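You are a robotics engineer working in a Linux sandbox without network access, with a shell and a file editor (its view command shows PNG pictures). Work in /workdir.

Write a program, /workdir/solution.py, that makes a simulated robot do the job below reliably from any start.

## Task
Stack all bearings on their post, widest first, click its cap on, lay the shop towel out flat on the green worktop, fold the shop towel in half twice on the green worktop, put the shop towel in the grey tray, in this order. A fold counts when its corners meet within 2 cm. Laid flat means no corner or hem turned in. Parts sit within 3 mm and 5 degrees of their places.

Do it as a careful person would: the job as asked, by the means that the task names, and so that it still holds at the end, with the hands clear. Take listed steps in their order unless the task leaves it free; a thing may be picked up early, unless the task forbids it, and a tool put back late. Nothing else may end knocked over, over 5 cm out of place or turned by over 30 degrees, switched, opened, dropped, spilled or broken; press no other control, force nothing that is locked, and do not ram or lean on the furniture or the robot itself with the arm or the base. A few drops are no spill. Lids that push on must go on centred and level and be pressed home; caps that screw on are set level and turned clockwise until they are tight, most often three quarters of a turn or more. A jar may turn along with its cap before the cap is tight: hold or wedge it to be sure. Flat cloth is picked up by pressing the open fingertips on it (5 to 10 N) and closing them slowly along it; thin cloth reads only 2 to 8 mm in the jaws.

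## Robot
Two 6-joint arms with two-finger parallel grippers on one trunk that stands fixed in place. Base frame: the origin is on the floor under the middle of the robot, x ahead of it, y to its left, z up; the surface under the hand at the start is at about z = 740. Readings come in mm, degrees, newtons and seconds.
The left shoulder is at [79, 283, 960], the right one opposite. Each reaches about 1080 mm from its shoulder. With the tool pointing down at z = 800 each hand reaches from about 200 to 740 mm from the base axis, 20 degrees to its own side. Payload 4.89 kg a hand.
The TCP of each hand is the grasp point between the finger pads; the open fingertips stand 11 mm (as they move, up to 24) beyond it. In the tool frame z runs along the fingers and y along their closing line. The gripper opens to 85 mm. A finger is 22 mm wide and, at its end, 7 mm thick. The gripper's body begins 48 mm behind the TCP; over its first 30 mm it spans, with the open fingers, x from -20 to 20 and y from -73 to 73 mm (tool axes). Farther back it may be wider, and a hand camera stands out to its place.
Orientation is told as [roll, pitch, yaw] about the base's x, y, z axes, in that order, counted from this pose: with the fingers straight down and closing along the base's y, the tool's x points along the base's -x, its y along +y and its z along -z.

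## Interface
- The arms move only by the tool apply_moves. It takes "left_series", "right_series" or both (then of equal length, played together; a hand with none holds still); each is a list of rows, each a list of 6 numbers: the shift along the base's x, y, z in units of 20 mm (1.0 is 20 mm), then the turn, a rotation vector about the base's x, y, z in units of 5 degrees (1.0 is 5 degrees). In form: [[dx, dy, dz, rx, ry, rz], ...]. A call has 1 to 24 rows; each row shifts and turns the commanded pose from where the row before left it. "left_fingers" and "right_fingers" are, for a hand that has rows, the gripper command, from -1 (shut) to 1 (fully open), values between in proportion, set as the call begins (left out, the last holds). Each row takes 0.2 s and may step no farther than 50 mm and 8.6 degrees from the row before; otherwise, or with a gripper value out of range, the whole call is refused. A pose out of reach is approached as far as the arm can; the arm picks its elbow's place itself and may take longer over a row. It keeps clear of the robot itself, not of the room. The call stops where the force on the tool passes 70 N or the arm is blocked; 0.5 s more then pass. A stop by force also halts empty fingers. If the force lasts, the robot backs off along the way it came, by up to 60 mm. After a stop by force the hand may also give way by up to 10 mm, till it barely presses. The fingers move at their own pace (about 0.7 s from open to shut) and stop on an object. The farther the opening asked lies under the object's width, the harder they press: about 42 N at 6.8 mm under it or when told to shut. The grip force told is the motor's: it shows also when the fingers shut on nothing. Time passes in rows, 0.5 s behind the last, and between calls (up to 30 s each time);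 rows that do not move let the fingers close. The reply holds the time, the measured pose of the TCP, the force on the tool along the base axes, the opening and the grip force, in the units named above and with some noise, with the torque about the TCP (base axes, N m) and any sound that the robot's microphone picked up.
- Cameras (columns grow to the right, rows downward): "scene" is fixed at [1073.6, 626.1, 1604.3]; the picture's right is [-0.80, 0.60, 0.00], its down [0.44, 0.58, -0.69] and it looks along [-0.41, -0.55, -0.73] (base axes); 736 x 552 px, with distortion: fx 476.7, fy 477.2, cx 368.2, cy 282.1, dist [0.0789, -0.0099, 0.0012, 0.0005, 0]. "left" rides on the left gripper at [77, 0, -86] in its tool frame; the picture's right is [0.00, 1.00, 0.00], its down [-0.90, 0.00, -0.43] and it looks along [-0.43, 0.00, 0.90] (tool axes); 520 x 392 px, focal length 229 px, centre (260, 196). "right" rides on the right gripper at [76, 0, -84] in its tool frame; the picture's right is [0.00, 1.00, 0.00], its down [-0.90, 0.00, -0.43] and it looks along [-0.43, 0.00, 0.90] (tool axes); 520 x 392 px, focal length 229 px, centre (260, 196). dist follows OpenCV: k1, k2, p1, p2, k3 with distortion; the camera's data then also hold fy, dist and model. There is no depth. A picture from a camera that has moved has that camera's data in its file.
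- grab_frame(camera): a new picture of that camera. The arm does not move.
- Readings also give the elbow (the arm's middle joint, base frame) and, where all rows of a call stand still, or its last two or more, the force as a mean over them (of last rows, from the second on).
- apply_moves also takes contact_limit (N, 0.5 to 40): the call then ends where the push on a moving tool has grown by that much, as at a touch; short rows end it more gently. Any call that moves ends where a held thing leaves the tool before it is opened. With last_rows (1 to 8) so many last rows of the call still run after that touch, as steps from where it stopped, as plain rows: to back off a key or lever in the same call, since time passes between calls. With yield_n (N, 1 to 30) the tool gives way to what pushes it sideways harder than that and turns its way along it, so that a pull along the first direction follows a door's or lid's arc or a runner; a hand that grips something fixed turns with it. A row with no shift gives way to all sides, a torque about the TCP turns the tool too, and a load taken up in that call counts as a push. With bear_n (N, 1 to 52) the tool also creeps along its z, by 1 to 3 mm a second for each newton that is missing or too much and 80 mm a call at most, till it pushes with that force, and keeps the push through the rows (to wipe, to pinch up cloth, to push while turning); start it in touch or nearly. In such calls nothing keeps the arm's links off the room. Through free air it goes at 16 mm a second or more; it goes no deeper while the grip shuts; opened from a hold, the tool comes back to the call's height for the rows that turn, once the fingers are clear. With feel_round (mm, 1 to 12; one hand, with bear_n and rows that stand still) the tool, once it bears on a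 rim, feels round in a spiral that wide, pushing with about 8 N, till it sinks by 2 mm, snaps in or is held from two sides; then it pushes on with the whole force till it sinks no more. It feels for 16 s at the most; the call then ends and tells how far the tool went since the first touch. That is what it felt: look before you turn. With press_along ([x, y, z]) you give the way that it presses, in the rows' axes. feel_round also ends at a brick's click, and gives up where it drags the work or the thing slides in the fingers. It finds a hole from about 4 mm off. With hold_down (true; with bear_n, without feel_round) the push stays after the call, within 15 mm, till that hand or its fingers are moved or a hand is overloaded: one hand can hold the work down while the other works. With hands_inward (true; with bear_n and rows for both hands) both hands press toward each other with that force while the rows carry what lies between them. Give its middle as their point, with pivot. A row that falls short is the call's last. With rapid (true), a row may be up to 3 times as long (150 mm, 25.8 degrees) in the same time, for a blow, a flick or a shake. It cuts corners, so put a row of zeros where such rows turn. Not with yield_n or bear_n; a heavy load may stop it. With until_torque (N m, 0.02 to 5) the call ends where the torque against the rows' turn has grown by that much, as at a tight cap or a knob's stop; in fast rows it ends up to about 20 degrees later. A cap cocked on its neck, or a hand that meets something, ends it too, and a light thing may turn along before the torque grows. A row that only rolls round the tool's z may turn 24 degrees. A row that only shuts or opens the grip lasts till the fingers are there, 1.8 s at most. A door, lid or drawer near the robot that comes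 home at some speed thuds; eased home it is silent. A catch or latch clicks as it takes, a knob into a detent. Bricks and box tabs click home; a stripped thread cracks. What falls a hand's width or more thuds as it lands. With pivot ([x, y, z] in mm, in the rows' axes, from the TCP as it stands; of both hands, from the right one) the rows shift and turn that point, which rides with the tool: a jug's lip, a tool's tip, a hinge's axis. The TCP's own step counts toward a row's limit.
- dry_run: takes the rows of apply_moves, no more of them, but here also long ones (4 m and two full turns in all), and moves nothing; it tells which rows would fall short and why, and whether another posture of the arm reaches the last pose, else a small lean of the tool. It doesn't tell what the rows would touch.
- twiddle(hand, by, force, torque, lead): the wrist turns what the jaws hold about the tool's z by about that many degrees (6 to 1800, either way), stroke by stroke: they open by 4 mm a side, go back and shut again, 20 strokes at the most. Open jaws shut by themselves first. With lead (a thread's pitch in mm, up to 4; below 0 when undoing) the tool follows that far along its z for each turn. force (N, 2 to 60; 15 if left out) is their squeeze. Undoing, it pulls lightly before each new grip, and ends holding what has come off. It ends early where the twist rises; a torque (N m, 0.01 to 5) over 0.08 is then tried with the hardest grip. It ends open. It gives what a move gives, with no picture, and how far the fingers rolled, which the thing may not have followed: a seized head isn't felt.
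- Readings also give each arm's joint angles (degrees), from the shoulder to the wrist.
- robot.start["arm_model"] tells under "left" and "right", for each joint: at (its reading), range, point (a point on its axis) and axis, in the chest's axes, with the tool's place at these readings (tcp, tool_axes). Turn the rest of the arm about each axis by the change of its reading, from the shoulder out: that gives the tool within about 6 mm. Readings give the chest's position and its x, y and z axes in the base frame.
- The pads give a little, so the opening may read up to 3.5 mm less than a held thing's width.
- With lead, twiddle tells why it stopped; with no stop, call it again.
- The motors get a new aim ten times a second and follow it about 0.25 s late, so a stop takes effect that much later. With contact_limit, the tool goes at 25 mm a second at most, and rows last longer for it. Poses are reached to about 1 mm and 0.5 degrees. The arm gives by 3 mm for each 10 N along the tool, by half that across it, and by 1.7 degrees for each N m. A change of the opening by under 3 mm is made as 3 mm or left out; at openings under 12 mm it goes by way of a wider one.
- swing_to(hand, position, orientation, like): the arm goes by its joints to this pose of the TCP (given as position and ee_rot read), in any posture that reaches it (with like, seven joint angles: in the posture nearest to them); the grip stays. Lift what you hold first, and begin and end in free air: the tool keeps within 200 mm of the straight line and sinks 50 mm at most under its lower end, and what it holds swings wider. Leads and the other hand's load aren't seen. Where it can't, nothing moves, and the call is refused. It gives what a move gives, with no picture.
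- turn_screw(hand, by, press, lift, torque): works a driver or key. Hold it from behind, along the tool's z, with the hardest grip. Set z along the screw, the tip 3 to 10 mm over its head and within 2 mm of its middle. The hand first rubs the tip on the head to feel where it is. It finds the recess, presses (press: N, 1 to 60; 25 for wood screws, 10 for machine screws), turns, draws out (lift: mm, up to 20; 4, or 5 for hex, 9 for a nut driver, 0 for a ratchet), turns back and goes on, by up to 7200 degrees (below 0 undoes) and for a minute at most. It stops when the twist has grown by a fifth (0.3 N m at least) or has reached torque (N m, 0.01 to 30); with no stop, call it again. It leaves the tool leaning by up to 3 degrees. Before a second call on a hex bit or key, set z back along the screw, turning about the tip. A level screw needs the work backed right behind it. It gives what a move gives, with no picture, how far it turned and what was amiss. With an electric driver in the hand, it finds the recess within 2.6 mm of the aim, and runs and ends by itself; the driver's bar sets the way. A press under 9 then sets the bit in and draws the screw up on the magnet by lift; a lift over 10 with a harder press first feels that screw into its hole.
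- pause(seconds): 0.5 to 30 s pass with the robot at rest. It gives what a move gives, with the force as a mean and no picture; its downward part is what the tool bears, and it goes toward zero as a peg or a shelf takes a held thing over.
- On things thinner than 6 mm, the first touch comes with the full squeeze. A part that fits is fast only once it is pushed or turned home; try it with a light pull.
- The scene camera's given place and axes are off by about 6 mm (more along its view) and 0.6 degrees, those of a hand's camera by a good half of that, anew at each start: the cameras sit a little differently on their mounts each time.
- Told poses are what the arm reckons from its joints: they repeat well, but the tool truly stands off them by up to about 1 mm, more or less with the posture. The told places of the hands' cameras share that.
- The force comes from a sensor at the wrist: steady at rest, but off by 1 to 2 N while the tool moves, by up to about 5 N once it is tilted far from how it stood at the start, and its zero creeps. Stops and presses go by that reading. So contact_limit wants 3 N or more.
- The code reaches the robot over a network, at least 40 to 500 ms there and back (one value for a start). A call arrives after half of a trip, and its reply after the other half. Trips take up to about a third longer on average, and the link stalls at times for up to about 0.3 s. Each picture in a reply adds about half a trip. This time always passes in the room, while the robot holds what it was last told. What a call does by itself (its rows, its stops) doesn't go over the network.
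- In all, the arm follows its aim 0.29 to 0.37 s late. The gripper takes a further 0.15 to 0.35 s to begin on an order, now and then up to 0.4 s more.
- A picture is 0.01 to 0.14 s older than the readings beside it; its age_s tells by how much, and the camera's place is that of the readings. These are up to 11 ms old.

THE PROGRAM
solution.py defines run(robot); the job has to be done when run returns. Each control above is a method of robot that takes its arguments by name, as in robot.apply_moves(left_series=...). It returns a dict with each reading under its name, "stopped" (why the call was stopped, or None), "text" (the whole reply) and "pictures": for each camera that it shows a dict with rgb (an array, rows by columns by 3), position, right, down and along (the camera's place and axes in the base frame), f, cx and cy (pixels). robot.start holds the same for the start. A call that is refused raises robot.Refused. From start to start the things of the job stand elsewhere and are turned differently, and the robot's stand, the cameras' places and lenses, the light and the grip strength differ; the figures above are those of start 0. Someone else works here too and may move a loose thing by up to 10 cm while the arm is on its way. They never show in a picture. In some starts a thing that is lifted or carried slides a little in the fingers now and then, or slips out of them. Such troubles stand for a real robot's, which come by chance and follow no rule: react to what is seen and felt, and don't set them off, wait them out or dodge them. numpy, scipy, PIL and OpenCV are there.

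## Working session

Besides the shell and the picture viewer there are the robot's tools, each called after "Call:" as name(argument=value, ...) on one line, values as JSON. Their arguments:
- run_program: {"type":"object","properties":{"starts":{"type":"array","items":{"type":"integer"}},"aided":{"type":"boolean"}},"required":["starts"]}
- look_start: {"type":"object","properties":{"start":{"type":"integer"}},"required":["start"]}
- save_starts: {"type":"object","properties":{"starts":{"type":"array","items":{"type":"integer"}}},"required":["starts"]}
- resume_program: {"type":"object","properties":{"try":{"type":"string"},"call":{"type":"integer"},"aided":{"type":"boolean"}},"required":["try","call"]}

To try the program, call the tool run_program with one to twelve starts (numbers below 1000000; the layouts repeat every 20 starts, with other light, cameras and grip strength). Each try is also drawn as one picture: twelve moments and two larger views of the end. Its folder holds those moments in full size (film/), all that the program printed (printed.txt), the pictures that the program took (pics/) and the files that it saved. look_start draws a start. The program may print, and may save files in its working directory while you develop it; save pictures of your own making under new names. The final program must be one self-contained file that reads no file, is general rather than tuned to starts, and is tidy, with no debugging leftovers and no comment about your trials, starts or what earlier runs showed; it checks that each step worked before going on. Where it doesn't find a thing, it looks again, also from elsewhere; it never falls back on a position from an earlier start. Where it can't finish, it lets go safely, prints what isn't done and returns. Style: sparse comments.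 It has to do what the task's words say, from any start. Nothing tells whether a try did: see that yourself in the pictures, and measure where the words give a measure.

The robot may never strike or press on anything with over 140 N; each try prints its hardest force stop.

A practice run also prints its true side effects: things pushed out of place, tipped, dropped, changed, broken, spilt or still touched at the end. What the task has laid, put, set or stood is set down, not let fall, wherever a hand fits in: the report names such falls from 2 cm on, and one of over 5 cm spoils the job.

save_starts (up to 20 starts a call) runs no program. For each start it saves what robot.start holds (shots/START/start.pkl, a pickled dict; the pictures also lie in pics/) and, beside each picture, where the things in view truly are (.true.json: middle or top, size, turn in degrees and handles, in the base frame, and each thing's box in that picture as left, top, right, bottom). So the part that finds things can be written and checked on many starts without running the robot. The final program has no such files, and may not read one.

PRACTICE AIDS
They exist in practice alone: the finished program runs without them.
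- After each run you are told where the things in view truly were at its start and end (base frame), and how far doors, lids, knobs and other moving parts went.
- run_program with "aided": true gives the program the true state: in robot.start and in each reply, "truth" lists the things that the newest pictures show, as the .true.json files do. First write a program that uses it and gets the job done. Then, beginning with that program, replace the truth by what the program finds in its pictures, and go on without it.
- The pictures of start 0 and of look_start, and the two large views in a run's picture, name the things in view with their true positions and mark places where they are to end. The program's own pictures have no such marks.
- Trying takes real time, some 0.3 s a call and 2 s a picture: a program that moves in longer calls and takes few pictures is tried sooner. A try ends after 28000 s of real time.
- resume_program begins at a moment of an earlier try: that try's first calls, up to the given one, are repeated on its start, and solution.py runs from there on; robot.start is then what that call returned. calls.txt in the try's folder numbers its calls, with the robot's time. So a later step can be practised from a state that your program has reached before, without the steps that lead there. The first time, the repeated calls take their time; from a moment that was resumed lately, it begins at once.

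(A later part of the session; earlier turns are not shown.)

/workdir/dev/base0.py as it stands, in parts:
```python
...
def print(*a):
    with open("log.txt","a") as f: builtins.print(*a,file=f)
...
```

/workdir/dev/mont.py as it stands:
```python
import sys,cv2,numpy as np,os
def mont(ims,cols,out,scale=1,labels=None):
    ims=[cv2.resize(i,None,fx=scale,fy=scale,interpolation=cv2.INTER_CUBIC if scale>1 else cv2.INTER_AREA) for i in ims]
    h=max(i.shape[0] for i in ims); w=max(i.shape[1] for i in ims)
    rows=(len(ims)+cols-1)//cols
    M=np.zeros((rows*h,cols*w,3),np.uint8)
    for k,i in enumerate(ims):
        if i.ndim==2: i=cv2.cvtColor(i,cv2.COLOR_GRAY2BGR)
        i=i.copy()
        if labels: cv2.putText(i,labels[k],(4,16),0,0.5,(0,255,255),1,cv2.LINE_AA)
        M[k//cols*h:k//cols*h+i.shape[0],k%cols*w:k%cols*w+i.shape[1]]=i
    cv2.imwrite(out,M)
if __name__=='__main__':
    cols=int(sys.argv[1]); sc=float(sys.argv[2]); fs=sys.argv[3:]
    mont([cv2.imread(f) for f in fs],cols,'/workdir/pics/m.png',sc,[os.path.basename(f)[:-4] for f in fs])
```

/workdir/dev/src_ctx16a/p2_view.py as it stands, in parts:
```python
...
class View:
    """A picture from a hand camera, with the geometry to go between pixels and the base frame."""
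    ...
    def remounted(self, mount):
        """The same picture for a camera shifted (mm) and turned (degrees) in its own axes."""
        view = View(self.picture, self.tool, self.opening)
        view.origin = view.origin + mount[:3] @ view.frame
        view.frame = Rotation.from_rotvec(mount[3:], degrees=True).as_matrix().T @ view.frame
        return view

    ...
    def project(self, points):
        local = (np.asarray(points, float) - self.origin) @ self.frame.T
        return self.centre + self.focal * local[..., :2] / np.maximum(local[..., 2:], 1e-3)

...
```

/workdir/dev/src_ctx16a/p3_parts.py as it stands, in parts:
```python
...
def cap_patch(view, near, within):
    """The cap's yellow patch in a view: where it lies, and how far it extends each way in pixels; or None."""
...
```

```bash
cd /workdir; for s in runs/041_*; do echo "== $s"; grep -E "^(GAPS|RIGID|FLAT|HALF|QUARTER|STOWED|UNFIN|END|MISFIT|   misfit|Unfinished|.*Unfinished)" $s/log.txt | cut -c1-170; done
```

```text
== runs/041_start106
RIGID 423.2 1798242587.95
FLAT 189.6 1798243333.9
GAPS released [  4.  37. 361. 364. 395. 398.] 0.5
GAPS fold1 [  2.  18. 383. 383. 399. 399.] 0.51
   misfit [1. 2.] [202.9 407.2] 6.12
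   misfit [1. 7.] [202.9 407.2] 9.98
MISFIT 12.47
HALF True 90
GAPS slid [  2.  15. 383. 384. 397. 398.] 0.51
GAPS released [ 2. 10. 11. 15. 19. 20.] 0.26
GAPS fold2 [ 1.  8.  9.  9. 10. 11.] 0.26
   misfit [1. 3.] [201.3 204.2] 4.93
MISFIT 6.16
QUARTER True 362.2
GAPS lined [ 2.  7.  8.  9.  9. 10.] 0.26
GAPS tray [ 4.  7.  9. 12. 15. 19.] 0.26
STOWED True 432.6
END 857.2 1798244631.12
== runs/041_start108
RIGID 477.6 1798242609.97
FLAT 154.0 1798243239.7
GAPS released [  2.  25. 372. 374. 392. 394.] 0.51
GAPS fold1 [  6.  15. 380. 386. 390. 396.] 0.51
   misfit [2. 3.] [203.5 407. ] 8.51
   misfit [3. 0.] [203.5 407. ] 5.83
MISFIT 10.63
HALF True -90
GAPS slid [  5.  15. 381. 386. 392. 397.] 0.51
GAPS released [ 5. 12. 13. 13. 17. 19.] 0.27
GAPS fold2 [ 6.  8. 10. 10. 13. 16.] 0.27
   misfit [3. 1.] [205.  208.7] 9.83
MISFIT 13.34
QUARTER True 332.7
GAPS lined [ 6.  7. 12. 13. 13. 16.] 0.27
GAPS tray [ 8.  8. 11. 12. 17. 17.] 0.27
STOWED True 396.5
END 876.7 1798244285.02
== runs/041_start109
RIGID 397.0 1798242551.5
FLAT 186.0 1798243205.18
GAPS released [ 10.  15. 378. 387. 390. 399.] 0.51
GAPS fold1 [ 11.  15. 377. 387. 390. 400.] 0.51
   misfit [7. 1.] [203.1 405.3] 9.57
   misfit [2. 6.] [203.1 405.3] 6.42
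MISFIT 11.96
HALF True 90
GAPS slid [ 11.  15. 378. 388. 390. 400.] 0.51
GAPS released [ 4. 15. 19. 20. 25. 27.] 0.25
GAPS fold2 [ 5. 10. 12. 15. 19. 24.] 0.26
   misfit [6. 9.] [202.2 204.2] 14.75
MISFIT 18.44
QUARTER True 349.8
GAPS lined [ 9.  9. 13. 14. 15. 24.] 0.26
GAPS tray [12. 13. 15. 17. 20. 28.] 0.27
STOWED True 411.8
END 810.2 1798244152.0
== runs/041_start110
RIGID 558.8 1798242788.02
FLAT 141.0 1798243338.92
GAPS released [  6.   8. 384. 389. 392. 397.] 0.51
GAPS fold1 [  3.   6. 390. 390. 396. 396.] 0.51
   misfit [1. 3.] [201.7 405.9] 2.04
   misfit [4. 1.] [201.7 405.9] 5.64
MISFIT 7.05
HALF True -90
GAPS slid [  2.   7. 390. 391. 397. 398.] 0.5
GAPS released [ 2. 13. 15. 17. 24. 26.] 0.26
GAPS fold2 [ 2.  7. 10. 12. 15. 17.] 0.27
   misfit [7. 2.] [207. 206.] 7.89
MISFIT 11.4
QUARTER True 318.2
GAPS lined [ 2.  8. 12. 14. 16. 18.] 0.27
GAPS tray [ 2. 11. 16. 17. 21. 23.] 0.26
STOWED True 390.8
END 952.2 1798244525.54
== runs/041_start111
RIGID 677.6 1798242953.76
FLAT 261.3 1798243841.0
GAPS released [  4.  11. 381. 384. 392. 395.] 0.51
GAPS fold1 [  6.  10. 380. 385. 390. 395.] 0.51
   misfit [0. 7.] [201.  403.7] 6.75
   misfit [1. 1.] [201.  403.7] 6.49
MISFIT 8.43
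HALF True -90
GAPS slid [  6.  10. 381. 386. 391. 396.] 0.51
GAPS released [ 6. 12. 12. 14. 23. 24.] 0.26
GAPS fold2 [ 4.  6. 14. 15. 17. 17.] 0.26
   misfit [8. 3.] [205.  209.3] 4.84
MISFIT 15.78
QUARTER True 455.2
GAPS lined [ 3.  6. 15. 16. 17. 18.] 0.26
GAPS tray [ 5.  9. 16. 16. 17. 19.] 0.26
STOWED True 516.8
END 1196.7 1798244814.88
== runs/041_start112
UNFINISHED Traceback (most recent call last):
    raise Unfinished("the cap is not on the post")
<run_path>.Unfinished: the cap is not on the post
FLAT 295.5 1798244108.04
GAPS released [  2.  17. 379. 380. 390. 391.] 0.5
GAPS fold1 [  4.  10. 386. 388. 389. 391.] 0.5
   misfit [5. 3.] [202.  405.6] 0.81
   misfit [1. 2.] [202.  405.6] 2.08
MISFIT 5.83
HALF True 90
GAPS slid [  4.  10. 389. 391. 392. 394.] 0.51
GAPS released [ 5. 17. 18. 20. 21. 25.] 0.25
GAPS fold2 [ 5. 10. 12. 13. 13. 15.] 0.25
   misfit [12.  3.] [204. 206.] 6.24
MISFIT 13.89
QUARTER True 451.2
GAPS lined [ 4. 10. 12. 13. 13. 14.] 0.26
GAPS tray [ 3. 10. 11. 12. 14. 14.] 0.26
STOWED True 518.0
END 1199.5 1798245108.93
== runs/041_start113
RIGID 483.4 1798242592.02
FLAT 138.0 1798243137.91
GAPS released [ 11.  22. 376. 380. 391. 395.] 0.5
GAPS fold1 [  6.  12. 386. 390. 391. 395.] 0.5
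   misfit [1. 2.] [201. 403.] 4.93
   misfit [2. 0.] [201. 403.] 5.8
MISFIT 7.25
HALF True 90
GAPS slid [  5.  13. 388. 392. 393. 397.] 0.5
GAPS released [ 5. 12. 18. 18. 20. 21.] 0.26
GAPS fold2 [ 6.  9. 10. 13. 14. 17.] 0.27
   misfit [10.  4.] [208.6 208.3] 7.27
MISFIT 16.84
QUARTER True 327.8
GAPS lined [ 5. 10. 11. 13. 14. 16.] 0.26
GAPS tray [ 3.  6.  6. 16. 17. 19.] 0.26
STOWED True 399.9
END 886.1 1798244237.16
== runs/041_start117
RIGID 443.5 1798242609.24
FLAT 174.9 1798243259.71
GAPS released [  3.   6. 393. 394. 395. 396.] 0.5
GAPS fold1 [  3.   5. 392. 393. 394. 395.] 0.5
   misfit [3. 1.] [203.5 411.6] 3.92
   misfit [1. 1.] [203.5 411.6] 5.23
MISFIT 6.54
HALF True -90
GAPS slid [  4.   5. 395. 395. 397. 397.] 0.5
GAPS released [ 7. 28. 28. 45. 61. 64.] 0.26
GAPS fold2 [ 8. 10. 18. 20. 22. 23.] 0.27
   misfit [9. 2.] [207. 211.] 10.89
MISFIT 19.24
QUARTER True 345.1
GAPS lined [ 7.  8. 15. 19. 20. 23.] 0.27
GAPS tray [ 3. 13. 18. 21. 22. 25.] 0.26
STOWED True 403.7
END 849.7 1798244246.85
== runs/041_start118
UNFINISHED Traceback (most recent call last):
    raise Unfinished(f"the {part.name} is not on the post")
<run_path>.Unfinished: the green-sealed bearing is not on the post
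FLAT 173.4 1798243496.71
GAPS released [ 14.  39. 382. 387. 393. 397.] 0.5
GAPS fold1 [ 14.  38. 383. 387. 394. 397.] 0.51
   misfit [2. 1.] [214.5 397.5] 4.42
   misfit [1. 2.] [214.5 397.5] 7.53
MISFIT 24.15
HALF True 90
GAPS slid [ 13.  37. 382. 385. 392. 395.] 0.51
GAPS released [12. 16. 19. 29. 30. 34.] 0.28
GAPS fold2 [ 6. 22. 27. 34. 35. 37.] 0.27
   misfit [11.  2.] [209.6 214.8] 7.49
MISFIT 28.45
QUARTER True 347.5
GAPS lined [ 6. 18. 24. 29. 33. 35.] 0.27
GAPS tray [ 9. 25. 31. 41. 43. 47.] 0.28
STOWED True 411.0
END 966.4 1798244542.8
== runs/041_start119
RIGID 641.6 1798242898.92
FLAT 312.6 1798244065.22
GAPS released [ 11.  14. 377. 383. 389. 395.] 0.51
GAPS fold1 [ 11.  13. 382. 388. 391. 398.] 0.52
   misfit [ 4. 12.] [202.2 404.7] 7.46
   misfit [11.  2.] [202.2 404.7] 11.67
MISFIT 14.59
HALF True -90
GAPS slid [ 11.  14. 379. 386. 389. 396.] 0.5
GAPS released [ 7. 15. 59. 65. 67. 74.] 0.25
GAPS fold2 [16. 29. 53. 64. 80. 90.] 0.25
   misfit [1. 2.] [197.6 224.5] 26.87
MISFIT 43.95
QUARTER True 506.7
GAPS lined [15. 31. 52. 63. 82. 91.] 0.25
GAPS tray [21. 38. 43. 58. 81. 94.] 0.25
STOWED False 587.8
END 1231.5 1798245254.65
== runs/041_start122
RIGID 558.0 1798242703.59
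FLAT 139.0 1798243240.73
GAPS released [  7.   8. 384. 389. 391. 396.] 0.5
GAPS fold1 [  4.   8. 388. 390. 393. 395.] 0.51
   misfit [1. 1.] [200.6 405.1] 3.65
   misfit [1. 3.] [200.6 405.1] 3.99
MISFIT 4.99
HALF True -90
GAPS slid [  2.   8. 389. 390. 394. 395.] 0.51
GAPS released [ 7. 10. 15. 16. 25. 27.] 0.26
GAPS fold2 [ 6.  9. 10. 12. 20. 21.] 0.28
   misfit [14.  1.] [212. 207.] 11.54
MISFIT 21.02
QUARTER True 322.0
GAPS lined [ 6.  8.  9. 12. 19. 20.] 0.27
GAPS tray [ 2. 12. 13. 15. 20. 22.] 0.26
STOWED True 396.8
END 957.5 1798244459.4
== runs/041_start125
RIGID 639.2 1798242842.61
FLAT 157.5 1798243424.61
GAPS released [  3.  13. 384. 384. 396. 396.] 0.51
GAPS fold1 [  3.  13. 385. 387. 397. 399.] 0.51
   misfit [1. 6.] [201.4 404.5] 6.83
   misfit [5. 0.] [201.4 404.5] 8.36
MISFIT 10.46
HALF True -90
GAPS slid [  3.  12. 385. 387. 396. 398.] 0.51
GAPS released [ 4. 19. 21. 21. 24. 25.] 0.26
GAPS fold2 [ 4. 11. 13. 14. 17. 19.] 0.26
   misfit [8. 3.] [206.  206.4] 8.09
MISFIT 11.13
QUARTER True 380.1
GAPS lined [ 4. 12. 13. 13. 16. 18.] 0.27
GAPS tray [ 7. 11. 14. 14. 16. 17.] 0.26
STOWED True 448.0
END 1090.5 1798244617.99
```

```bash
cd /workdir; grep -nE "^(survey|   FIT|   take|   cap|   end|   post|   over|   aim|   seated|UNFIN)" runs/041_start118/log.txt | sed -n '/green/,$p' | head -70 | cut -c1-260
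```

```text
226:survey green-sealed bearing 323.4 [('gre', array([239., 282., 759.]), 0.76), ('ora', array([531., 168., 757.]), 0.8), ('bro', array([429., 171., 756.]), 0.82)]
237:   FIT close green n54 [240.4 282.3 752. ] tilt 19 score 0.96 err [-0.6 -0.7 -0. ] ttilt 22 [0.96, 0.64, 0.9]
242:   FIT down green n55 [241.  281.3 752.4] tilt 20 score 0.36 err [ -1.  -64.7   7.4] ttilt 0
243:   take green-sealed bearing [238.7 283.6 774.2  -1.   13.7 -30.4] 48 short -0.51 shift None
249:   post [310.4 138.3 763. ] 0.18
250:survey green-sealed bearing 349.7 [('gre', array([244., 342., 758.]), 0.97), ('ora', array([531., 167., 758.]), 0.8), ('bro', array([429., 171., 758.]), 0.82)]
262:   FIT close green n60 [240.7 345.5 745.7] tilt 3 score 0.89 err [-1.3 -0.5  0.7] ttilt 0 [0.89, 0.58, 0.78]
295:   post [310.5 138.  763. ] 0.18
296:survey green-sealed bearing 371.3 [('gre', array([244., 341., 758.]), 0.97), ('ora', array([531., 168., 758.]), 0.8), ('bro', array([429., 171., 757.]), 0.82)]
308:   FIT close green n65 [240.7 345.8 745.7] tilt 2 score 0.83 err [-1.3 -0.2  0.7] ttilt 0 [0.83, 0.55, 0.77]
341:   post [310.6 138.3 763. ] 0.18
342:survey green-sealed bearing 393.1 [('gre', array([244., 341., 758.]), 0.97), ('ora', array([531., 168., 758.]), 0.77), ('bro', array([429., 171., 757.]), 0.79)]
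354:   FIT close green n70 [240.7 345.7 745.7] tilt 3 score 0.88 err [-1.3 -0.3  0.7] ttilt 0 [0.88, 0.57, 0.77]
387:   post [310.5 138.3 763. ] 0.18
388:survey green-sealed bearing 417.5 [('gre', array([244., 341., 758.]), 0.96), ('ora', array([531., 168., 758.]), 0.77), ('bro', array([429., 172., 757.]), 0.83)]
400:   FIT close green n75 [240.9 345.6 745. ] tilt 3 score 0.84 err [-1.1 -0.4 -0. ] ttilt 0 [0.84, 0.55, 0.76]
433:   post [310.6 138.3 763. ] 0.18
434:survey green-sealed bearing 441.7 [('gre', array([244., 341., 758.]), 0.97), ('ora', array([531., 168., 758.]), 0.81), ('bro', array([430., 172., 759.]), 0.81)]
446:   FIT close green n80 [240.7 345.7 745.6] tilt 2 score 0.87 err [-1.3 -0.3  0.6] ttilt 0 [0.87, 0.57, 0.77]
479:   post [310.4 138.2 763. ] 0.18
480:survey green-sealed bearing 466.0 [('gre', array([244., 342., 757.]), 0.97), ('ora', array([531., 168., 757.]), 0.77), ('bro', array([429., 171., 756.]), 0.83)]
492:   FIT close green n85 [240.6 345.6 745.4] tilt 3 score 0.89 err [-1.4 -0.4  0.4] ttilt 0 [0.89, 0.58, 0.79]
525:   post [310.2 138.4 763. ] 0.18
526:survey green-sealed bearing 489.3 [('gre', array([244., 341., 758.]), 0.96), ('ora', array([531., 168., 758.]), 0.81), ('bro', array([429., 171., 756.]), 0.82)]
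538:   FIT close green n90 [240.8 345.7 745.8] tilt 3 score 0.88 err [-1.2 -0.3  0.8] ttilt 0 [0.88, 0.57, 0.77]
571:   post [310.4 138.  763. ] 0.18
572:survey green-sealed bearing 513.4 [('gre', array([244., 341., 757.]), 0.96), ('ora', array([531., 168., 758.]), 0.8), ('bro', array([429., 171., 757.]), 0.83)]
584:   FIT close green n95 [240.6 345.6 745.2] tilt 2 score 0.86 err [-1.4 -0.4  0.2] ttilt 0 [0.86, 0.57, 0.77]
617:   post [310.5 138.  763. ] 0.18
618:survey green-sealed bearing 535.4 [('gre', array([244., 341., 758.]), 0.96), ('ora', array([531., 168., 758.]), 0.8), ('bro', array([429., 171., 757.]), 0.83)]
630:   FIT close green n100 [240.8 345.9 745.6] tilt 1 score 0.89 err [-1.2 -0.1  0.6] ttilt 0 [0.89, 0.57, 0.77]
658:UNFINISHED Traceback (most recent call last):
673:   post [309.6 139.6 763. ] 0.18
678:survey 0 570.1 0.25 0.74 [ 91. 227. 191. 185.] [0.  0.  7.4 6.8] [ 504.9 -249.7] -0.56 -7.04
698:survey 1 608.5 0.79 0.87 [318. 396. 341. 347.] [ 0.   1.9 16.   7.3] [ 662.4 -166.5] 7.96 15.15
718:survey 2 649.5 0.8 0.97 [324. 397. 326. 392.] [10.1 11.   3.3  8.9] [ 645.  -149.1] 1.45 37.37
739:survey 3 696.9 0.97 0.98 [394. 391. 397. 392.] [ 3.   1.9  5.7 15.3] [ 632.7 -148.7] 1.91 3.3
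759:survey 4 727.2 0.97 0.98 [394. 391. 396. 394.] [2.1 2.4 5.2 4.7] [ 633. -149.] 1.84 3.29
822:survey 5 802.5 0.49 0.91 [395. 216. 385. 195.] [7.5 4.4 3.3 4.3] [ 505.7 -142.3] 5.74 13.08
839:survey 6 827.4 0.49 0.92 [215. 385. 197. 394.] [5.1 3.3 4.9 6.3] [626.1 -68.6] 0.37 34.47
897:survey 7 901.3 0.27 0.95 [214. 196. 205. 209.] [7.5 3.5 5.9 8.2] [522.  -74.1] -1.53 36.3
917:survey 8 933.1 0.26 0.96 [202. 196. 215. 195.] [1.  9.5 4.5 6.1] [ 607.4 -219.1] 17.91 34.55
940:survey 9 964.8 0.28 0.95 [211. 216. 219. 199.] [ 0.7  9.9 10.2  5.5] [ 392.7 -496.8] 13.95 -45.65
```

```bash
cd /workdir; grep -nE "^(survey|   FIT|   take|   cap|   end|   post|   over|   aim|   seated|UNFIN)" runs/041_start112/log.txt | sed -n '/on post brown/,$p' | head -70 | cut -c1-260
```

```text
275:   FIT on post brown n69 [374.3 195.4 842.1] tilt 4 score 0.93 err [0.3 0.4 0.1] ttilt 0 [ 0.4 -0.3  0.1] [0.93, 0.93, 0.91]
280:   post [374.1 196.3 763. ] 0.22
289:   end contrast 0.01 1 0.59
290:   FIT cap cap n75 [282.1 239.6 752. ] tilt 90 score 0.0 err [ 0.1 -0.4  0. ] ttilt 90 0.0
297:   take cap [282.1 239.6 773.    0.    0.    1.5] 39 short -0.68 shift None
303:   post [374.  196.4 763. ] 0.21
313:   end contrast 0.07 -1 0.6
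314:   FIT cap cap n82 [285.2 237.6 752. ] tilt 90 score 0.0 err [ 3.2 -2.4  0. ] ttilt 90 0.0
321:   take cap [285.2 237.6 773.    0.    0.    4.6] 39 short -0.18 shift None
327:   post [374.5 196.3 763. ] 0.21
336:   end contrast 0.01 1 0.59
337:   FIT cap cap n89 [282.1 239.4 752. ] tilt 90 score 0.0 err [ 0.1 -0.6  0. ] ttilt 90 0.0
344:   take cap [282.1 239.4 773.    0.    0.    1.6] 39 short -0.48 shift None
350:   post [374.3 196.2 763. ] 0.21
359:   end contrast 0.01 1 0.58
360:   FIT cap cap n96 [282.  239.4 752. ] tilt 90 score 0.0 err [-0.  -0.6  0. ] ttilt 90 0.0
365:   take cap [282.  239.4 773.    0.    0.    0.5] 39 short -0.48 shift None
371:   post [374.2 196.3 763. ] 0.21
381:   end contrast 0.05 -1 0.59
382:   FIT cap cap n103 [285.1 237.6 752. ] tilt 90 score 0.0 err [ 3.1 -2.4  0. ] ttilt 90 0.0
389:   take cap [285.1 237.6 773.    0.    0.    3.2] 39 short 0.12 shift None
395:   post [374.3 196.2 763. ] 0.21
404:   end contrast 0.01 1 0.59
405:   FIT cap cap n110 [282.  239.5 752. ] tilt 90 score 0.0 err [-0.  -0.5  0. ] ttilt 90 0.0
410:   take cap [282.  239.5 773.    0.    0.    0.5] 39 short -0.98 shift None
416:   post [374.3 196.4 763. ] 0.21
426:   end contrast 0.06 -1 0.59
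427:   FIT cap cap n117 [285.2 237.7 752. ] tilt 90 score 0.0 err [ 3.2 -2.3  0. ] ttilt 90 0.0
434:   take cap [285.2 237.7 773.    0.    0.    3. ] 39 short -0.38 shift None
440:   post [374.6 196.4 763. ] 0.22
449:   end contrast 0.01 1 0.58
450:   FIT cap cap n124 [282.2 239.5 752. ] tilt 90 score 0.0 err [ 0.2 -0.5  0. ] ttilt 90 0.0
455:   take cap [282.2 239.5 773.    0.    0.    0.6] 39 short -0.38 shift None
461:   post [374.2 196.2 763. ] 0.21
471:   end contrast 0.11 -1 0.6
472:   FIT cap cap n131 [285.4 237.5 752. ] tilt 90 score 0.0 err [ 3.4 -2.5  0. ] ttilt 90 0.0
477:   take cap [285.4 237.5 773.    0.    0.    3.2] 39 short -0.98 shift None
483:   post [374.4 196.1 763. ] 0.21
493:   end contrast 0.08 -1 0.59
494:   FIT cap cap n138 [285.4 237.6 752. ] tilt 90 score 0.0 err [ 3.4 -2.4  0. ] ttilt 90 0.0
501:   take cap [285.4 237.6 773.    0.    0.    3.1] 39 short -0.38 shift None
507:   post [374.4 196.3 763. ] 0.21
516:   end contrast 0.01 1 0.59
517:   FIT cap cap n145 [282.2 239.6 752. ] tilt 90 score 0.0 err [ 0.2 -0.4  0. ] ttilt 90 0.0
522:   take cap [282.2 239.6 773.    0.    0.    1.1] 39 short -0.28 shift [-1.4  0.8]
534:   post [374.3 196.2 763. ] 0.21
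541:   end contrast 0.02 -1 0.61
542:   FIT cap cap n152 [552.2 264.2 761. ] tilt 90 score 0.0 err [0.2 1.2 0. ] ttilt 90 0.0
547:   take cap [551.5 245.7 776.9   0.   55.  -92. ] 39 short -0.49 shift [ 2.  -0.2]
556:UNFINISHED Traceback (most recent call last):
571:   post [374.7 197.  763. ] 0.21
576:survey 0 694.1 0.25 0.8 [169. 220. 192. 201.] [ 4.2 24.5 17.3 16.9] [ 502.7 -134.3] 25.08 43.45
597:survey 1 739.7 0.4 0.55 [464. 268. 586. 320.] [  inf   inf  65.8 111.5] [716. -80.] 0.56 84.48
617:survey 2 781.0 0.56 0.65 [393. 384. 390. 324.] [ 2.   4.3 31.6  inf] [ 779.5 -125.6] 33.77 57.86
638:survey 3 821.0 0.97 0.95 [404. 396. 392. 399.] [ 3.9 29.2  2.1 13.7] [630.9 -70.3] -1.32 -7.39
649:survey 4 835.9 0.97 0.95 [401. 394. 394. 397.] [ 3.6 27.8  3.9 13. ] [631.3 -71.8] -1.39 -7.41
682:survey 5 883.3 0.97 0.96 [400. 393. 394. 395.] [ 3.6 25.3  5.2  5.8] [630.6 -72.5] -1.54 -6.39
704:survey 6 928.0 0.98 0.98 [399. 398. 399. 400.] [ 4.9 24.8  4.4 15.6] [629.4 -74.7] -0.37 3.63
737:survey 7 974.8 0.99 0.98 [398. 396. 400. 399.] [4.1 7.9 2.4 4. ] [629.5 -74. ] -0.59 1.43
795:survey 8 1038.3 0.5 0.97 [394. 196. 400. 194.] [2.1 0.8 0.  2.3] [527.8 -77. ] -1.94 2.83
812:survey 9 1063.0 0.5 0.98 [199. 401. 194. 398.] [4.5 2.2 0.7 3.3] [628.5 -14.2] 0.0 42.13
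871:survey 10 1130.5 0.25 0.95 [198. 190. 201. 206.] [6.2 1.8 1.9 0.8] [519.  -18.2] 0.0 43.56
890:survey 11 1158.3 0.25 0.96 [200. 207. 194. 191.] [0.  4.9 4.2 2.4] [ 549.9 -119.1] 32.98 25.94
922:survey 12 1197.3 0.27 0.94 [197. 212. 205. 203.] [ 3.4  2.6 12.4  2. ] [ 446.1 -460.3] 33.53 -49.34
```

```bash
cd /workdir; sed -n '250,296p' runs/041_start118/log.txt | cut -c1-230; cat dev/load.py; sed -n '276,304p' runs/041_start112/log.txt | cut -c1-230;  sed -n '535,556p' runs/041_start112/log.txt | cut -c1-230
```

```text
survey green-sealed bearing 349.7 [('gre', array([244., 342., 758.]), 0.97), ('ora', array([531., 167., 758.]), 0.8), ('bro', array([429., 171., 758.]), 0.82)]
   dry: left hand would fall short: row 6 (row 6: the arm would meet the robot's body; short by 4.0 mm and 10.0 degrees; no clear posture reaches the last pose from here; it does
   dry: left hand would fall short: row 6 (row 6: the arm would meet the robot's body; short by 5.0 mm and 11.0 degrees; another posture of the arm reaches the last pose)
   dry: left hand would fall short: row 6 (row 6: the arm would meet the robot's body; short by 11.0 mm and 25.0 degrees; no clear posture reaches the last pose from here; it doe
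   dry: left hand would fall short: row 6 (row 6: the arm would meet the robot's body; short by 10.0 mm and 24.0 degrees; another posture of the arm reaches the last pose)
   dry: left hand would fall short: row 4, 5, 6 (row 4: the arm would meet the robot's body; short by 55.0 mm and 12.0 degrees; another posture of the arm reaches the last pose)
   dry: left hand would fall short: row 5, 6, 7 (row 5: the arm would meet the robot's body; short by 13.0 mm and 4.0 degrees; another posture of the arm reaches the last pose)
   dry: left hand would fall short: row 5, 6, 7 (row 5: the arm would meet the robot's body; short by 90.0 mm and 27.0 degrees; another posture of the arm reaches the last pose)
   dry: left hand would fall short: row 6 (row 6: the arm would meet the robot's body; short by 4.0 mm and 9.0 degrees; no clear posture reaches the last pose from here; it does 
      mv 355.2 7 {'l': 85}  |l [253.1 332.3 913.3   0.1  32.8 -44.9] F[0.1 1.5 1.2] o85.3/0 
      mv 356.3 1   |l [253.1 332.3 869.2   0.1  32.9 -44.9] F[-1.1  1.9  1. ] o85.3/0 
      mv 358.4 5   |l [244.7 341.  871.3   0.4   1.3 -45.4] F[-0.2  0.7 -0.1] o85.3/0 
   FIT close green n60 [240.7 345.5 745.7] tilt 3 score 0.89 err [-1.3 -0.5  0.7] ttilt 0 [0.89, 0.58, 0.78]
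   dry: left hand would fall short: row 1 (row 1: the arm would meet the robot's body; short by 43.0 mm and 0.0 degrees; another posture of the arm reaches the last pose)
   dry: left hand would fall short: row 1 (row 1: the arm would meet the robot's body; short by 43.0 mm and 0.0 degrees; another posture of the arm reaches the last pose)
   dry: left hand would fall short: row 1 (row 1: the arm would meet the robot's body; short by 43.0 mm and 0.0 degrees; another posture of the arm reaches the last pose)
   dry: left hand would fall short: row 1 (row 1: the arm would meet the robot's body; short by 43.0 mm and 0.0 degrees; another posture of the arm reaches the last pose)
   dry: left hand would fall short: row 1 (row 1: the arm would meet the robot's body; short by 43.0 mm and 0.0 degrees; another posture of the arm reaches the last pose)
   dry: left hand would fall short: row 1 (row 1: the arm would meet the robot's body; short by 43.0 mm and 0.0 degrees; another posture of the arm reaches the last pose)
   dry: left hand would fall short: row 1 (row 1: the arm would meet the robot's body; short by 43.0 mm and 0.0 degrees; another posture of the arm reaches the last pose)
   dry: left hand would fall short: row 1, 4, 5 (row 1: the arm would meet the robot's body; short by 43.0 mm and 0.0 degrees; no clear posture reaches the last pose from here; i
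   dry: left hand would fall short: row 1, 4 (row 1: the arm would meet the robot's body; short by 43.0 mm and 0.0 degrees; no clear posture reaches the last pose from here; it d
   dry: left hand would fall short: row 1 (row 1: the arm would meet the robot's body; short by 43.0 mm and 0.0 degrees; another posture of the arm reaches the last pose)
   dry: left hand would fall short: row 1, 4, 5, 6 (row 1: the arm would meet the robot's body; short by 43.0 mm and 0.0 degrees; no clear posture reaches the last pose from here
   dry: left hand would fall short: row 1 (row 1: the arm would meet the robot's body; short by 43.0 mm and 0.0 degrees; another posture of the arm reaches the last pose)
   dry: left hand would fall short: row 1 (row 1: the arm would meet the robot's body; short by 43.0 mm and 0.0 degrees; another posture of the arm reaches the last pose)
   dry: left hand would fall short: row 1, 5 (row 1: the arm would meet the robot's body; short by 43.0 mm and 0.0 degrees; no clear posture reaches the last pose from here; it d
   dry: left hand would fall short: row 1, 5, 6 (row 1: the arm would meet the robot's body; short by 43.0 mm and 0.0 degrees; no clear posture reaches the last pose from here; i
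   dry: left hand would fall short: row 1, 4, 5, 6, 7 (row 1: the arm would meet the robot's body; short by 43.0 mm and 0.0 degrees; no clear posture reaches the last pose from h
   dry: left hand would fall short: row 1, 5, 6, 7 (row 1: the arm would meet the robot's body; short by 43.0 mm and 0.0 degrees; no clear posture reaches the last pose from here
   dry: left hand would fall short: row 1, 5, 6 (row 1: the arm would meet the robot's body; short by 43.0 mm and 0.0 degrees; no clear posture reaches the last pose from here; i
   dry: left hand would fall short: row 1, 2, 4, 5 (row 1: the arm would meet the robot's body; short by 43.0 mm and 0.0 degrees; no clear posture reaches the last pose from here
   dry: left hand would fall short: row 1, 5, 6, 7, 8 (row 1: the arm would meet the robot's body; short by 43.0 mm and 0.0 degrees; no clear posture reaches the last pose from h
   dry: left hand would fall short: row 1, 4, 5, 6, 7, 8 (row 1: the arm would meet the robot's body; short by 43.0 mm and 0.0 degrees; no clear posture reaches the last pose fro
   dry: left hand would fall short: row 1 (row 1: the arm would meet the robot's body; short by 43.0 mm and 0.0 degrees; another posture of the arm reaches the last pose)
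   dry: left hand would fall short: row 1 (row 1: the arm would meet the robot's body; short by 43.0 mm and 0.0 degrees; another posture of the arm reaches the last pose)
   dry: left hand would fall short: row 1 (row 1: the arm would meet the robot's body; short by 43.0 mm and 0.0 degrees; another posture of the arm reaches the last pose)
   dry: left hand would fall short: row 1, 4, 5, 6 (row 1: the arm would meet the robot's body; short by 43.0 mm and 0.0 degrees; no clear posture reaches the last pose from here
   dry: left hand would fall short: row 1 (row 1: the arm would meet the robot's body; short by 43.0 mm and 0.0 degrees; another posture of the arm reaches the last pose)
   dry: left hand would fall short: row 1 (row 1: the arm would meet the robot's body; short by 43.0 mm and 0.0 degrees; another posture of the arm reaches the last pose)
      mv 365.7 1   |l [244.8 341.  871.3   0.4   1.4 -45.4] F[0.  0.8 0.2] o85.3/0 
      mv 366.7 1   |l [244.8 341.  871.3   0.4   1.4 -45.4] F[0.2 0.9 0.2] o85.3/0 
      mv 368.3 4 {'l': 85}  |l [375.8 178.8 915.4   0.4  21.9   0.2] F[-0.1  0.5  0.9] o85.3/0 
      mv 369.8 2 {'l': 85}  |l [507.5 179.9 917.2  -0.6  22.2  -0.2] F[-0.1  0.2  0.8] o85.3/0 
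      mv 371.3 2 {'l': 85}  |l [644.7 178.3 916.6  -0.1  22.1  -0.1] F[-0.3 -0.1  0.7] o85.3/0 
   post [310.5 138.  763. ] 0.18
survey green-sealed bearing 371.3 [('gre', array([244., 341., 758.]), 0.97), ('ora', array([531., 168., 758.]), 0.8), ('bro', array([429., 171., 757.]), 0.82)]
import glob,sys,os,re
sys.path.insert(0,'/workdir/dev')
from mont import mont
exec(open('/workdir/dev/dbg.py').read())
def dbg(*a): print(*[round(float(x), 2) if isinstance(x, (float, _np.floating)) else x for x in a])
exec(''.join(open(f).read() for f in sorted(glob.glob('/workdir/src/p*.py'))))
def gains(run):
    d,T=pickle.load(open(run+'/overview_00.pkl','rb'))
    return {h:View(*d['views'][k]).balance() for k,h in enumerate(HANDS)}
def bal(v,g):
    return ({**v[0],'rgb':np.clip(v[0]['rgb']*g+0.5,0,255).astype('uint8')},v[1],v[2])
      mv 349.5 1   |l [471.  196.1 914.    0.3  32.8   0.1] F[-1.3  0.7 -1. ] o84.7/0 
      mv 350.4 1 {'l': 85}  |l [428.7 230.8 915.2  -0.3  22.2  -0.1] F[-0.8  0.1 -1.2] o84.7/0 
      mv 351.6 2 {'l': 85}  |l [558.6 231.4 916.7  -0.2  22.3  -0.2] F[-1.2  0.  -0.7] o84.7/0 
      mv 352.9 2 {'l': 85}  |l [697.8 230.7 916.    0.5  21.9   0. ] F[-0.8  0.  -0.1] o84.7/0 
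   post [374.1 196.3 763. ] 0.22
      mv 355.9 6 {'l': 85}  |l [293.9 250.7 914.4   0.   32.9  45.4] F[-1.8  1.3 -0.4] o84.7/0 
      mv 357.1 2   |l [292.2 250.2 820.1   0.   33.3  45.2] F[-1.7  1.3 -0.6] o84.7/0 
      mv 359.8 5   |l [283.1 242.  823.2   0.1  -0.6  44.9] F[-0.2  0.5  0. ] o84.7/0 
   dry: left hand would fall short: row 4 (row 4: the arm would meet the robot's body; short by 11.0 mm and 0.0 degrees; no clear posture reaches the last pose from here; it does
   dry: left hand would fall short: row 4 (row 4: the arm would meet the robot's body; short by 24.0 mm and 0.0 degrees; no clear posture reaches the last pose from here; it does
      mv 361.4 2   |l [282.  241.7 914.3  -0.1  -0.7  44.9] F[-0.6  0.4  0.1] o84.7/0 
      mv 362.5 2 {'l': 85}  |l [238.5 217.4 914.3   0.2   0.2  26.7] F[-0.2  0.5  0.3] o84.7/0 
      mv 363.8 3   |l [236.6 216.9 812.3  -0.1   0.   26.8] F[ 0.  -0.2  0.3] o84.7/0 
   end contrast 0.01 1 0.59
   FIT cap cap n75 [282.1 239.6 752. ] tilt 90 score 0.0 err [ 0.1 -0.4  0. ] ttilt 90 0.0
   dry: left hand would fall short: row 7, 8 (row 7: the arm would meet the robot's body; short by 4.0 mm and 23.0 degrees; no clear posture reaches the last pose from here; it d
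   dry: left hand would fall short: row 7, 8 (row 7: the arm would meet the robot's body; short by 4.0 mm and 23.0 degrees; no clear posture reaches the last pose from here; it d
      mv 365.6 3   |l [236.6 217.2 914.1  -0.3  -0.1  26.8] F[-0.2  0.4  0. ] o84.7/0 
      mv 366.7 2 {'l': 39}  |l [282.2 239.5 913.2   0.1   0.2   1.3] F[-0.7  0.   0.6] o39.1/0 
      mv 368.0 3   |l [282.4 239.3 805.9   0.2   0.1   1.5] F[-0.1  0.   0.9] o39.1/0 
      mv 370.5 9  {'contact_limit': 5} |l [282.  239.1 772.3   0.2   0.1   1.5] F[-0.6  0.4  0.1] o39.1/0 
   take cap [282.1 239.6 773.    0.    0.    1.5] 39 short -0.68 shift None
      mv 371.8 1 {'l': 45}  |l [281.9 239.1 772.3   0.2   0.1   2. ] F[-0.5  0.4  0.3] o45.2/0 
      mv 373.1 3   |l [281.5 240.  913.4  -0.2  -0.2   2. ] F[-0.2  0.3  0.1] o45.2/0 
      mv 375.2 3 {'l': 85}  |l [428.  230.7 917.3  -0.2  21.9  -0.4] F[-0.9  0.1 -0.6] o85.3/0 
      mv 377.3 2 {'l': 85}  |l [558.9 231.  915.2   0.3  22.4   0.3] F[-1.3  0.7 -0.2] o85.3/0 
      mv 378.6 2 {'l': 85}  |l [698.4 230.4 916.   -0.1  22.   -0.5] F[-1.2  0.   0.2] o85.3/0 
   post [374.  196.4 763. ] 0.21
   dry: left hand would fall short: row 5, 6 (row 5: the arm would meet the robot's body; short by 37.0 mm and 0.0 degrees; another posture of the arm reaches the last pose)
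      mv 651.0 2 {'l': 85}  |l [569.7 264.  912.9  -0.1  33.1  -0.1] F[-0.7  0.6 -1. ] o85.3/0 
      mv 652.1 2   |l [569.6 264.9 820.2  -0.1  33.2  -0.1] F[-0.7  0.5 -0.2] o85.3/0 
      mv 654.0 5   |l [556.  264.9 824.3  -0.1  -0.4   0.2] F[0.6 0.6 0. ] o85.3/0 
      mv 655.4 2   |l [556.1 265.1 914.2  -0.1  -0.4   0.2] F[ 0.1  0.3 -0.2] o85.3/0 
      mv 657.1 5 {'l': 85}  |l [530.  219.1 913.9   0.2  -0.1  63.7] F[-0.2  0.6 -0.4] o85.3/0 
      mv 658.2 2   |l [529.8 220.1 818.5   0.    0.4  63.6] F[-0.2 -0.1  0.6] o85.3/0 
   end contrast 0.02 -1 0.61
   FIT cap cap n152 [552.2 264.2 761. ] tilt 90 score 0.0 err [0.2 1.2 0. ] ttilt 90 0.0
      mv 659.6 2   |l [530.2 219.5 913.9  -0.1   0.3  63.6] F[ 0.2  0.8 -0.6] o85.3/0 
      mv 662.7 11 {'l': 39}  |l [551.2 246.5 914.4  -0.1  55.  -92.2] F[ 1.1 -2.   0.6] o39.7/0 
      mv 664.1 3   |l [551.8 245.2 808.5   0.1  55.  -92. ] F[ 1.4 -1.7  1.3] o39.7/0 
      mv 666.4 8  {'contact_limit': 5} |l [551.4 246.  776.4   0.   55.  -92.1] F[ 1.5 -1.5  0.6] o39.7/0 
   take cap [551.5 245.7 776.9   0.   55.  -92. ] 39 short -0.49 shift [ 2.  -0.2]
      mv 667.5 1   |l [553.4 246.2 776.4   0.   55.  -92.1] F[ 1.4 -1.7  1.1] o39.7/0 
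      mv 669.0 2 {'l': 0}  |l [553.5 246.3 776.4   0.1  55.  -91.5] F[ 1.3 -1.6  1. ] o23.5/34 
      mv 670.2 3   |l [553.4 246.1 913.9   0.   55.  -91.6] F[ 1.1 -1.9 -0.1] o23.5/33 
      mv 672.2 6   |l [548.7 276.3 914.2   0.6 -34.9 -90.3] F[-0.4  1.9 -0.7] o23.5/33 
      mv 673.5 3   |l [550.  276.4 790.4  -0.1 -35.  -89.9] F[-1.3  2.2 -0.2] o23.5/34 
      mv 675.8 11  {'contact_limit': 5} |l [549.1 276.6 776.2  -0.2 -35.1 -89.9] F[-0.6  2.1  0.1] o23.5/34 stopped in row 8 (left hand): the force on the tool changed by as much as was asked; the commanded pose now li
      mv 677.1 1 {'l': 36}  |l [549.  276.6 776.2  -0.2 -35.1 -89.9] F[-0.7  2.1 -0. ] o35.7/0 
      mv 678.4 3   |l [548.4 276.8 913.2  -0.1 -35.  -89.9] F[-0.7  2.3 -1. ] o35.7/0 
UNFINISHED Traceback (most recent call last):
```

```bash
cd /workdir; cat src/p2_view.py | sed -n '1,204p'
```

```text
# Edges of a finger pad in the tool frame: their ends, and the side that looks brighter.
PAD_EDGES = (((11.2, 43.95, -23), (11.2, 43.95, 8), (0, 1, 0)),
             ((11.2, 49.17, -23), (11.2, 49.17, -3), (0, -1, 0)),
             ((11.2, 45.2, -26.45), (11.2, 48.0, -26.45), (0, 0, 1)),
             ((-7, 42.5, 10.72), (7, 42.5, 10.72), (0, 0, 1)),
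             ((-10.48, 42.5, -20), (-10.48, 42.5, 6), (-1, 0, 0)))
# Half of the gripper's outline in its camera's picture, from the middle column: shut and open.
GRIPPER = np.array([[(0, 350), (0, 350), (0, 208), (-32, 208), (-82, 270), (-262, 378), (-262, 400)],
                    [(0, 350), (-68, 350), (-66, 215), (-108, 215), (-160, 276), (-262, 294), (-262, 400)]])
WORKTOP_GREEN = (0.79, 1.0, 0.8)


def slope(image, pixels, normals):
    """How much an image rises over one pixel along the normals."""
    ends = [pixels + way * normals for way in (0.5, -0.5)]
    high, low = (ndimage.map_coordinates(image, [p[..., 1], p[..., 0]], order=3, mode="nearest", prefilter=False)
                 for p in ends)
    return high - low


class View:
    """A picture from a hand camera, with the geometry to go between pixels and the base frame."""

    def __init__(self, picture, tool, opening):
        self.picture, self.tool, self.opening = picture, tool, opening
        self.rgb = np.asarray(picture["rgb"])
        self.cache = None
        self.free = np.pad(np.full(np.subtract(self.rgb.shape[:2], 2), 255, np.uint8), 1)
        half = (GRIPPER[0] + min(1.0, opening / 84) * (GRIPPER[1] - GRIPPER[0])).astype(int)
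        cv2.fillPoly(self.free, [np.vstack([half, half[::-1] * (-1, 1)]) + (260, 0)], 0)
        self.focal = np.array([picture["f"], picture.get("fy", picture["f"])], float)
        self.centre = np.array([picture["cx"], picture["cy"]], float) - 0.5
        self.origin = np.array(picture["position"], float)
        self.frame = np.array([picture["right"], picture["down"], picture["along"]], float)

    def remounted(self, mount):
        """The same picture for a camera shifted (mm) and turned (degrees) in its own axes."""
        view = View(self.picture, self.tool, self.opening)
        view.origin = view.origin + mount[:3] @ view.frame
        view.frame = Rotation.from_rotvec(mount[3:], degrees=True).as_matrix().T @ view.frame
        return view

    def mount_error(self):
        """How the camera sits on its mount, from the edges of the fully open finger pads in the picture."""
        points, along, brighter = [], [], []
        for mirror in (np.array([1, 1, 1]), np.array([1, -1, 1])):
            for a, b, normal in PAD_EDGES:
                for point in np.linspace(a, b, 7):
                    points.append(self.tool[:3] + axes(self.tool) @ (point * mirror))
                    along.append(axes(self.tool) @ (unit(np.subtract(b, a)) * mirror))
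                    brighter.append(axes(self.tool) @ (normal * mirror))
        points = np.array(points)
        pixels = self.project(points)
        normals = np.array([unit(perp(t)) for t in self.project(points + along) - pixels])
        normals *= np.sign(((self.project(points + brighter) - pixels) * normals).sum(1))[:, None]
        grey = cv2.GaussianBlur(self.rgb.astype(np.float32).mean(-1), (0, 0), 0.7)
        shifts = np.array(list(itertools.product(range(-20, 21), repeat=2)))
        for finger in np.split(np.arange(len(points)), 2):
            fits = np.clip(slope(grey, pixels[finger] + shifts[:, None], normals[finger]), -8, 8).sum(1)
            pixels[finger] += shifts[fits.argmax()]
        mount = np.zeros(6)
        for reach in (2.5, 1.5, 1.5):
            steps = np.arange(-reach, reach + 0.01, 0.05)
            profile = slope(grey, pixels[:, None] + steps[:, None] * normals[:, None], normals[:, None])
            peak = profile.argmax(1)
            clear = (peak > 0) & (peak < len(steps) - 1) & (profile.max(1) > 2.5)
            seen = pixels + steps[peak][:, None] * normals

            def misfit(m):
                off = ((self.remounted(m).project(points) - seen) * normals).sum(1)
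                return np.r_[off[clear] / 0.4, m / (2.5, 2.5, 4.5, 0.22, 0.22, 0.22)]

            mount = least_squares(misfit, mount, loss="soft_l1").x
            pixels = self.remounted(mount).project(points)
        return mount * (clear.mean() > 0.75)

    def balance(self):
        """Gains of red, green and blue that give the worktop its usual colour."""
        green = greens(self.rgb) & (self.free > 0)
        if green.mean() < 0.03:
            return np.ones(3)
        gain = np.array(WORKTOP_GREEN) / np.median(self.rgb[green], 0)
        return gain / gain.mean()

    def project(self, points):
        local = (np.asarray(points, float) - self.origin) @ self.frame.T
        return self.centre + self.focal * local[..., :2] / np.maximum(local[..., 2:], 1e-3)

    def on_plane(self, pixels, z):
        flat = (np.asarray(pixels, float) - self.centre) / self.focal
        rays = np.concatenate([flat, np.ones_like(flat[..., :1])], -1) @ self.frame
        return self.origin + rays * ((z - self.origin[2]) / np.minimum(rays[..., 2:], -1e-3))

    def hide(self, point, radius):
        """Leaves a held thing out of the picture."""
        size = radius * self.focal[0] / norm(point - self.origin)
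        cv2.circle(self.free, [int(v) for v in self.project(point)], int(size), 0, -1)
        self.cache = None

    def tones(self):
        """Smoothed logarithms of the colours; not a number where the gripper is in the way."""
        if self.cache is None:
            self.cache = np.log(cv2.GaussianBlur(self.rgb.astype(np.float32), (0, 0), 0.6) + 30)
            self.cache[self.free == 0] = np.nan
        return self.cache

    def sample(self, points, image=None, mode=cv2.INTER_LINEAR):
        pixels = np.clip(self.project(points), -9, 2000).astype(np.float32)
        return cv2.remap(self.rgb if image is None else image, pixels[..., 0], pixels[..., 1], mode, None, cv2.BORDER_REPLICATE)


class Plan:
    """A top view of a level plane, put together from views; rows run along x, columns along y."""

    def __init__(self, views, low, high, z, scale=1.0):
        self.views, self.low, self.z, self.scale = views, np.array(low, float), z, scale
        grid = np.meshgrid(*(np.arange(a, b, scale) for a, b in zip(low, high)), indexing="ij")
        points = np.stack([*grid, np.full(grid[0].shape, float(z))], -1).astype(np.float32)
        total = np.zeros(points.shape, np.float32)
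        weight = np.zeros(points.shape[:2], np.float32)
        for view in views:
            fade = np.clip(cv2.distanceTransform(view.free, cv2.DIST_L2, 3) / 12, 0, 1)
            near = (300 / np.linalg.norm(points - view.origin, axis=-1)) ** 24
            share = (view.sample(points, fade) ** 3 * near).astype(np.float32)
            total += share[..., None] * view.sample(points, mode=cv2.INTER_CUBIC)
            weight += share
        self.seen = weight > 1e-20
        self.rgb = total / np.maximum(weight, 1e-20)[..., None]

    def place(self, cells):
        return self.low + np.asarray(cells, float) * self.scale

    def cell(self, xy):
        return (np.asarray(xy, float) - self.low) / self.scale

    def values(self, image, xy):
        cells = self.cell(xy)
        return ndimage.map_coordinates(image, [cells[..., 0], cells[..., 1]], order=1, output=float)

    def outline(self, mask):
        contours = cv2.findContours(mask.astype(np.uint8), cv2.RETR_EXTERNAL, cv2.CHAIN_APPROX_NONE)[0]
        return self.place(max(contours, key=cv2.contourArea)[:, 0, ::-1])


def chroma(rgb, blur=1.0):
    """Red against green, green against blue (both as shares of the brightness), and the brightness."""
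    f = cv2.GaussianBlur(np.asarray(rgb, np.float32), (0, 0), blur)
    light = f.sum(-1) + 15
    return (f[..., 0] - f[..., 1]) / light, (f[..., 1] - f[..., 2]) / light, light / 3


def greens(rgb):
    red, yellow, _ = chroma(rgb)
    return (yellow - red > 0.07) & (red < -0.015) & (yellow > 0.01)


def morph(mask, operation, size):
    disc = cv2.getStructuringElement(cv2.MORPH_ELLIPSE, (int(size) | 1, int(size) | 1))
    return cv2.morphologyEx(mask.astype(np.uint8), operation, disc) > 0


def largest(mask):
    labels, count = ndimage.label(mask)
    if count == 0:
        return mask
    return labels == 1 + np.argmax(np.bincount(labels.ravel())[1:])


def rectangle(points):
    """The smallest rectangle round the points: middle, unit axes (the first nearest to x), sides."""
    centre, sides, angle = cv2.minAreaRect(np.asarray(points, np.float32))
    first = direction(wrap(angle, 90))
    if abs(first @ direction(angle)) < 0.7:
        sides = sides[::-1]
    return Item(centre=np.array(centre), axes=np.array([first, perp(first)]), sides=np.array(sides))


def edge_strength(view, points, normals, reach=0.0):
    """The colour step across runs of four points of each guessed outline; not a number where hidden."""
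    half = max(reach, 0.8 * norm(points[0].mean(0) - view.origin) / view.focal[0])
    step = view.sample(points + half * normals, view.tones()) - view.sample(points - half * normals, view.tones())
    return np.sqrt(np.linalg.norm(step.reshape(len(points), -1, 4, 3).mean(2), axis=-1))


def support(strengths):
    """The mean strength along each guess, lower where little of it is seen."""
    strengths = np.hstack(strengths)
    return np.nansum(strengths, 1) / np.maximum(np.isfinite(strengths).sum(1), 24)


def climb(score, start, spread, rounds=12, count=150):
    """A random search that closes in on the best guess; gives it and its score."""
    chance = np.random.default_rng(0)
    middle, cloud = np.array(start, float), np.diag(np.square(spread)) + 1e-9
    best = middle
    for _ in range(rounds):
        guesses = np.vstack([best, middle, chance.multivariate_normal(middle, cloud, count, check_valid="ignore")])
        values = score(guesses)
        good = guesses[np.argsort(-values)[:count // 12]]
        cloud = 0.25 * cloud + 0.75 * (good - middle).T @ (good - middle) / len(good)
        middle, best = good.mean(0), good[0]
    return best, float(values.max())
```

```bash
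cd /workdir; cat > dev/t_cap112.py <<'E'
exec(open('/workdir/dev/load.py').read())
run='runs/041_start112'
ims=[]
for n in (73,74,75,76,80,81,82,83,146,147):
    d,T=pickle.load(open(f'{run}/look_{n:02d}.pkl','rb'))
    v=View(*d['views'][0]).remounted(d['mount']['left'])
    c=np.array(T['keeper cap']['centre'])
    print(n, v.tool, v.opening, c, cap_patch(v,c,5) is not None, cap_patch(v,c,25) is not None)
    p=v.project(c).astype(int)
    im=v.rgb.copy(); im[v.free==0]=im[v.free==0]//2+(0,0,100)
    im=np.pad(im,((80,80),(80,80),(0,0)))[p[1]+10:p[1]+150,p[0]+10:p[0]+150]
    ims.append(cv2.resize(im,None,fx=2.2,fy=2.2))
cv2.imwrite('pics/m.png',np.vstack([np.hstack(ims[:5]),np.hstack(ims[5:])])[...,::-1])
E
python dev/t_cap112.py
```

```text
73 [292.2 250.2 820.1   0.   33.3  45.2] 84.7 [282. 240. 752.] True True
74 [283.1 242.  823.2   0.1  -0.6  44.9] 84.7 [282. 240. 752.] True True
75 [236.6 216.9 812.3  -0.1   0.   26.8] 84.7 [282. 240. 752.] True True
76 [282.  239.1 772.3   0.2   0.1   1.5] 39.1 [282. 240. 752.] False False
80 [ 274.2  232.5  820.    -0.1   32.6 -135.1] 85.3 [282. 240. 752.] True True
81 [ 282.6  241.8  823.7    0.2    0.4 -135.2] 85.3 [282. 240. 752.] True True
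82 [241.6 213.6 812.2   0.2  -0.1  27.5] 85.3 [282. 240. 752.] True True
83 [285.1 237.4 772.8   0.   -0.3   4.5] 39.1 [282. 240. 752.] False False
146 [281.3 240.1 772.7   0.1   0.1   1.5] 39.7 [282. 240. 752.] True True
147 [428.1 231.  916.3   0.   21.9  -0.2] 85.3 [552. 263. 761.] True True
```

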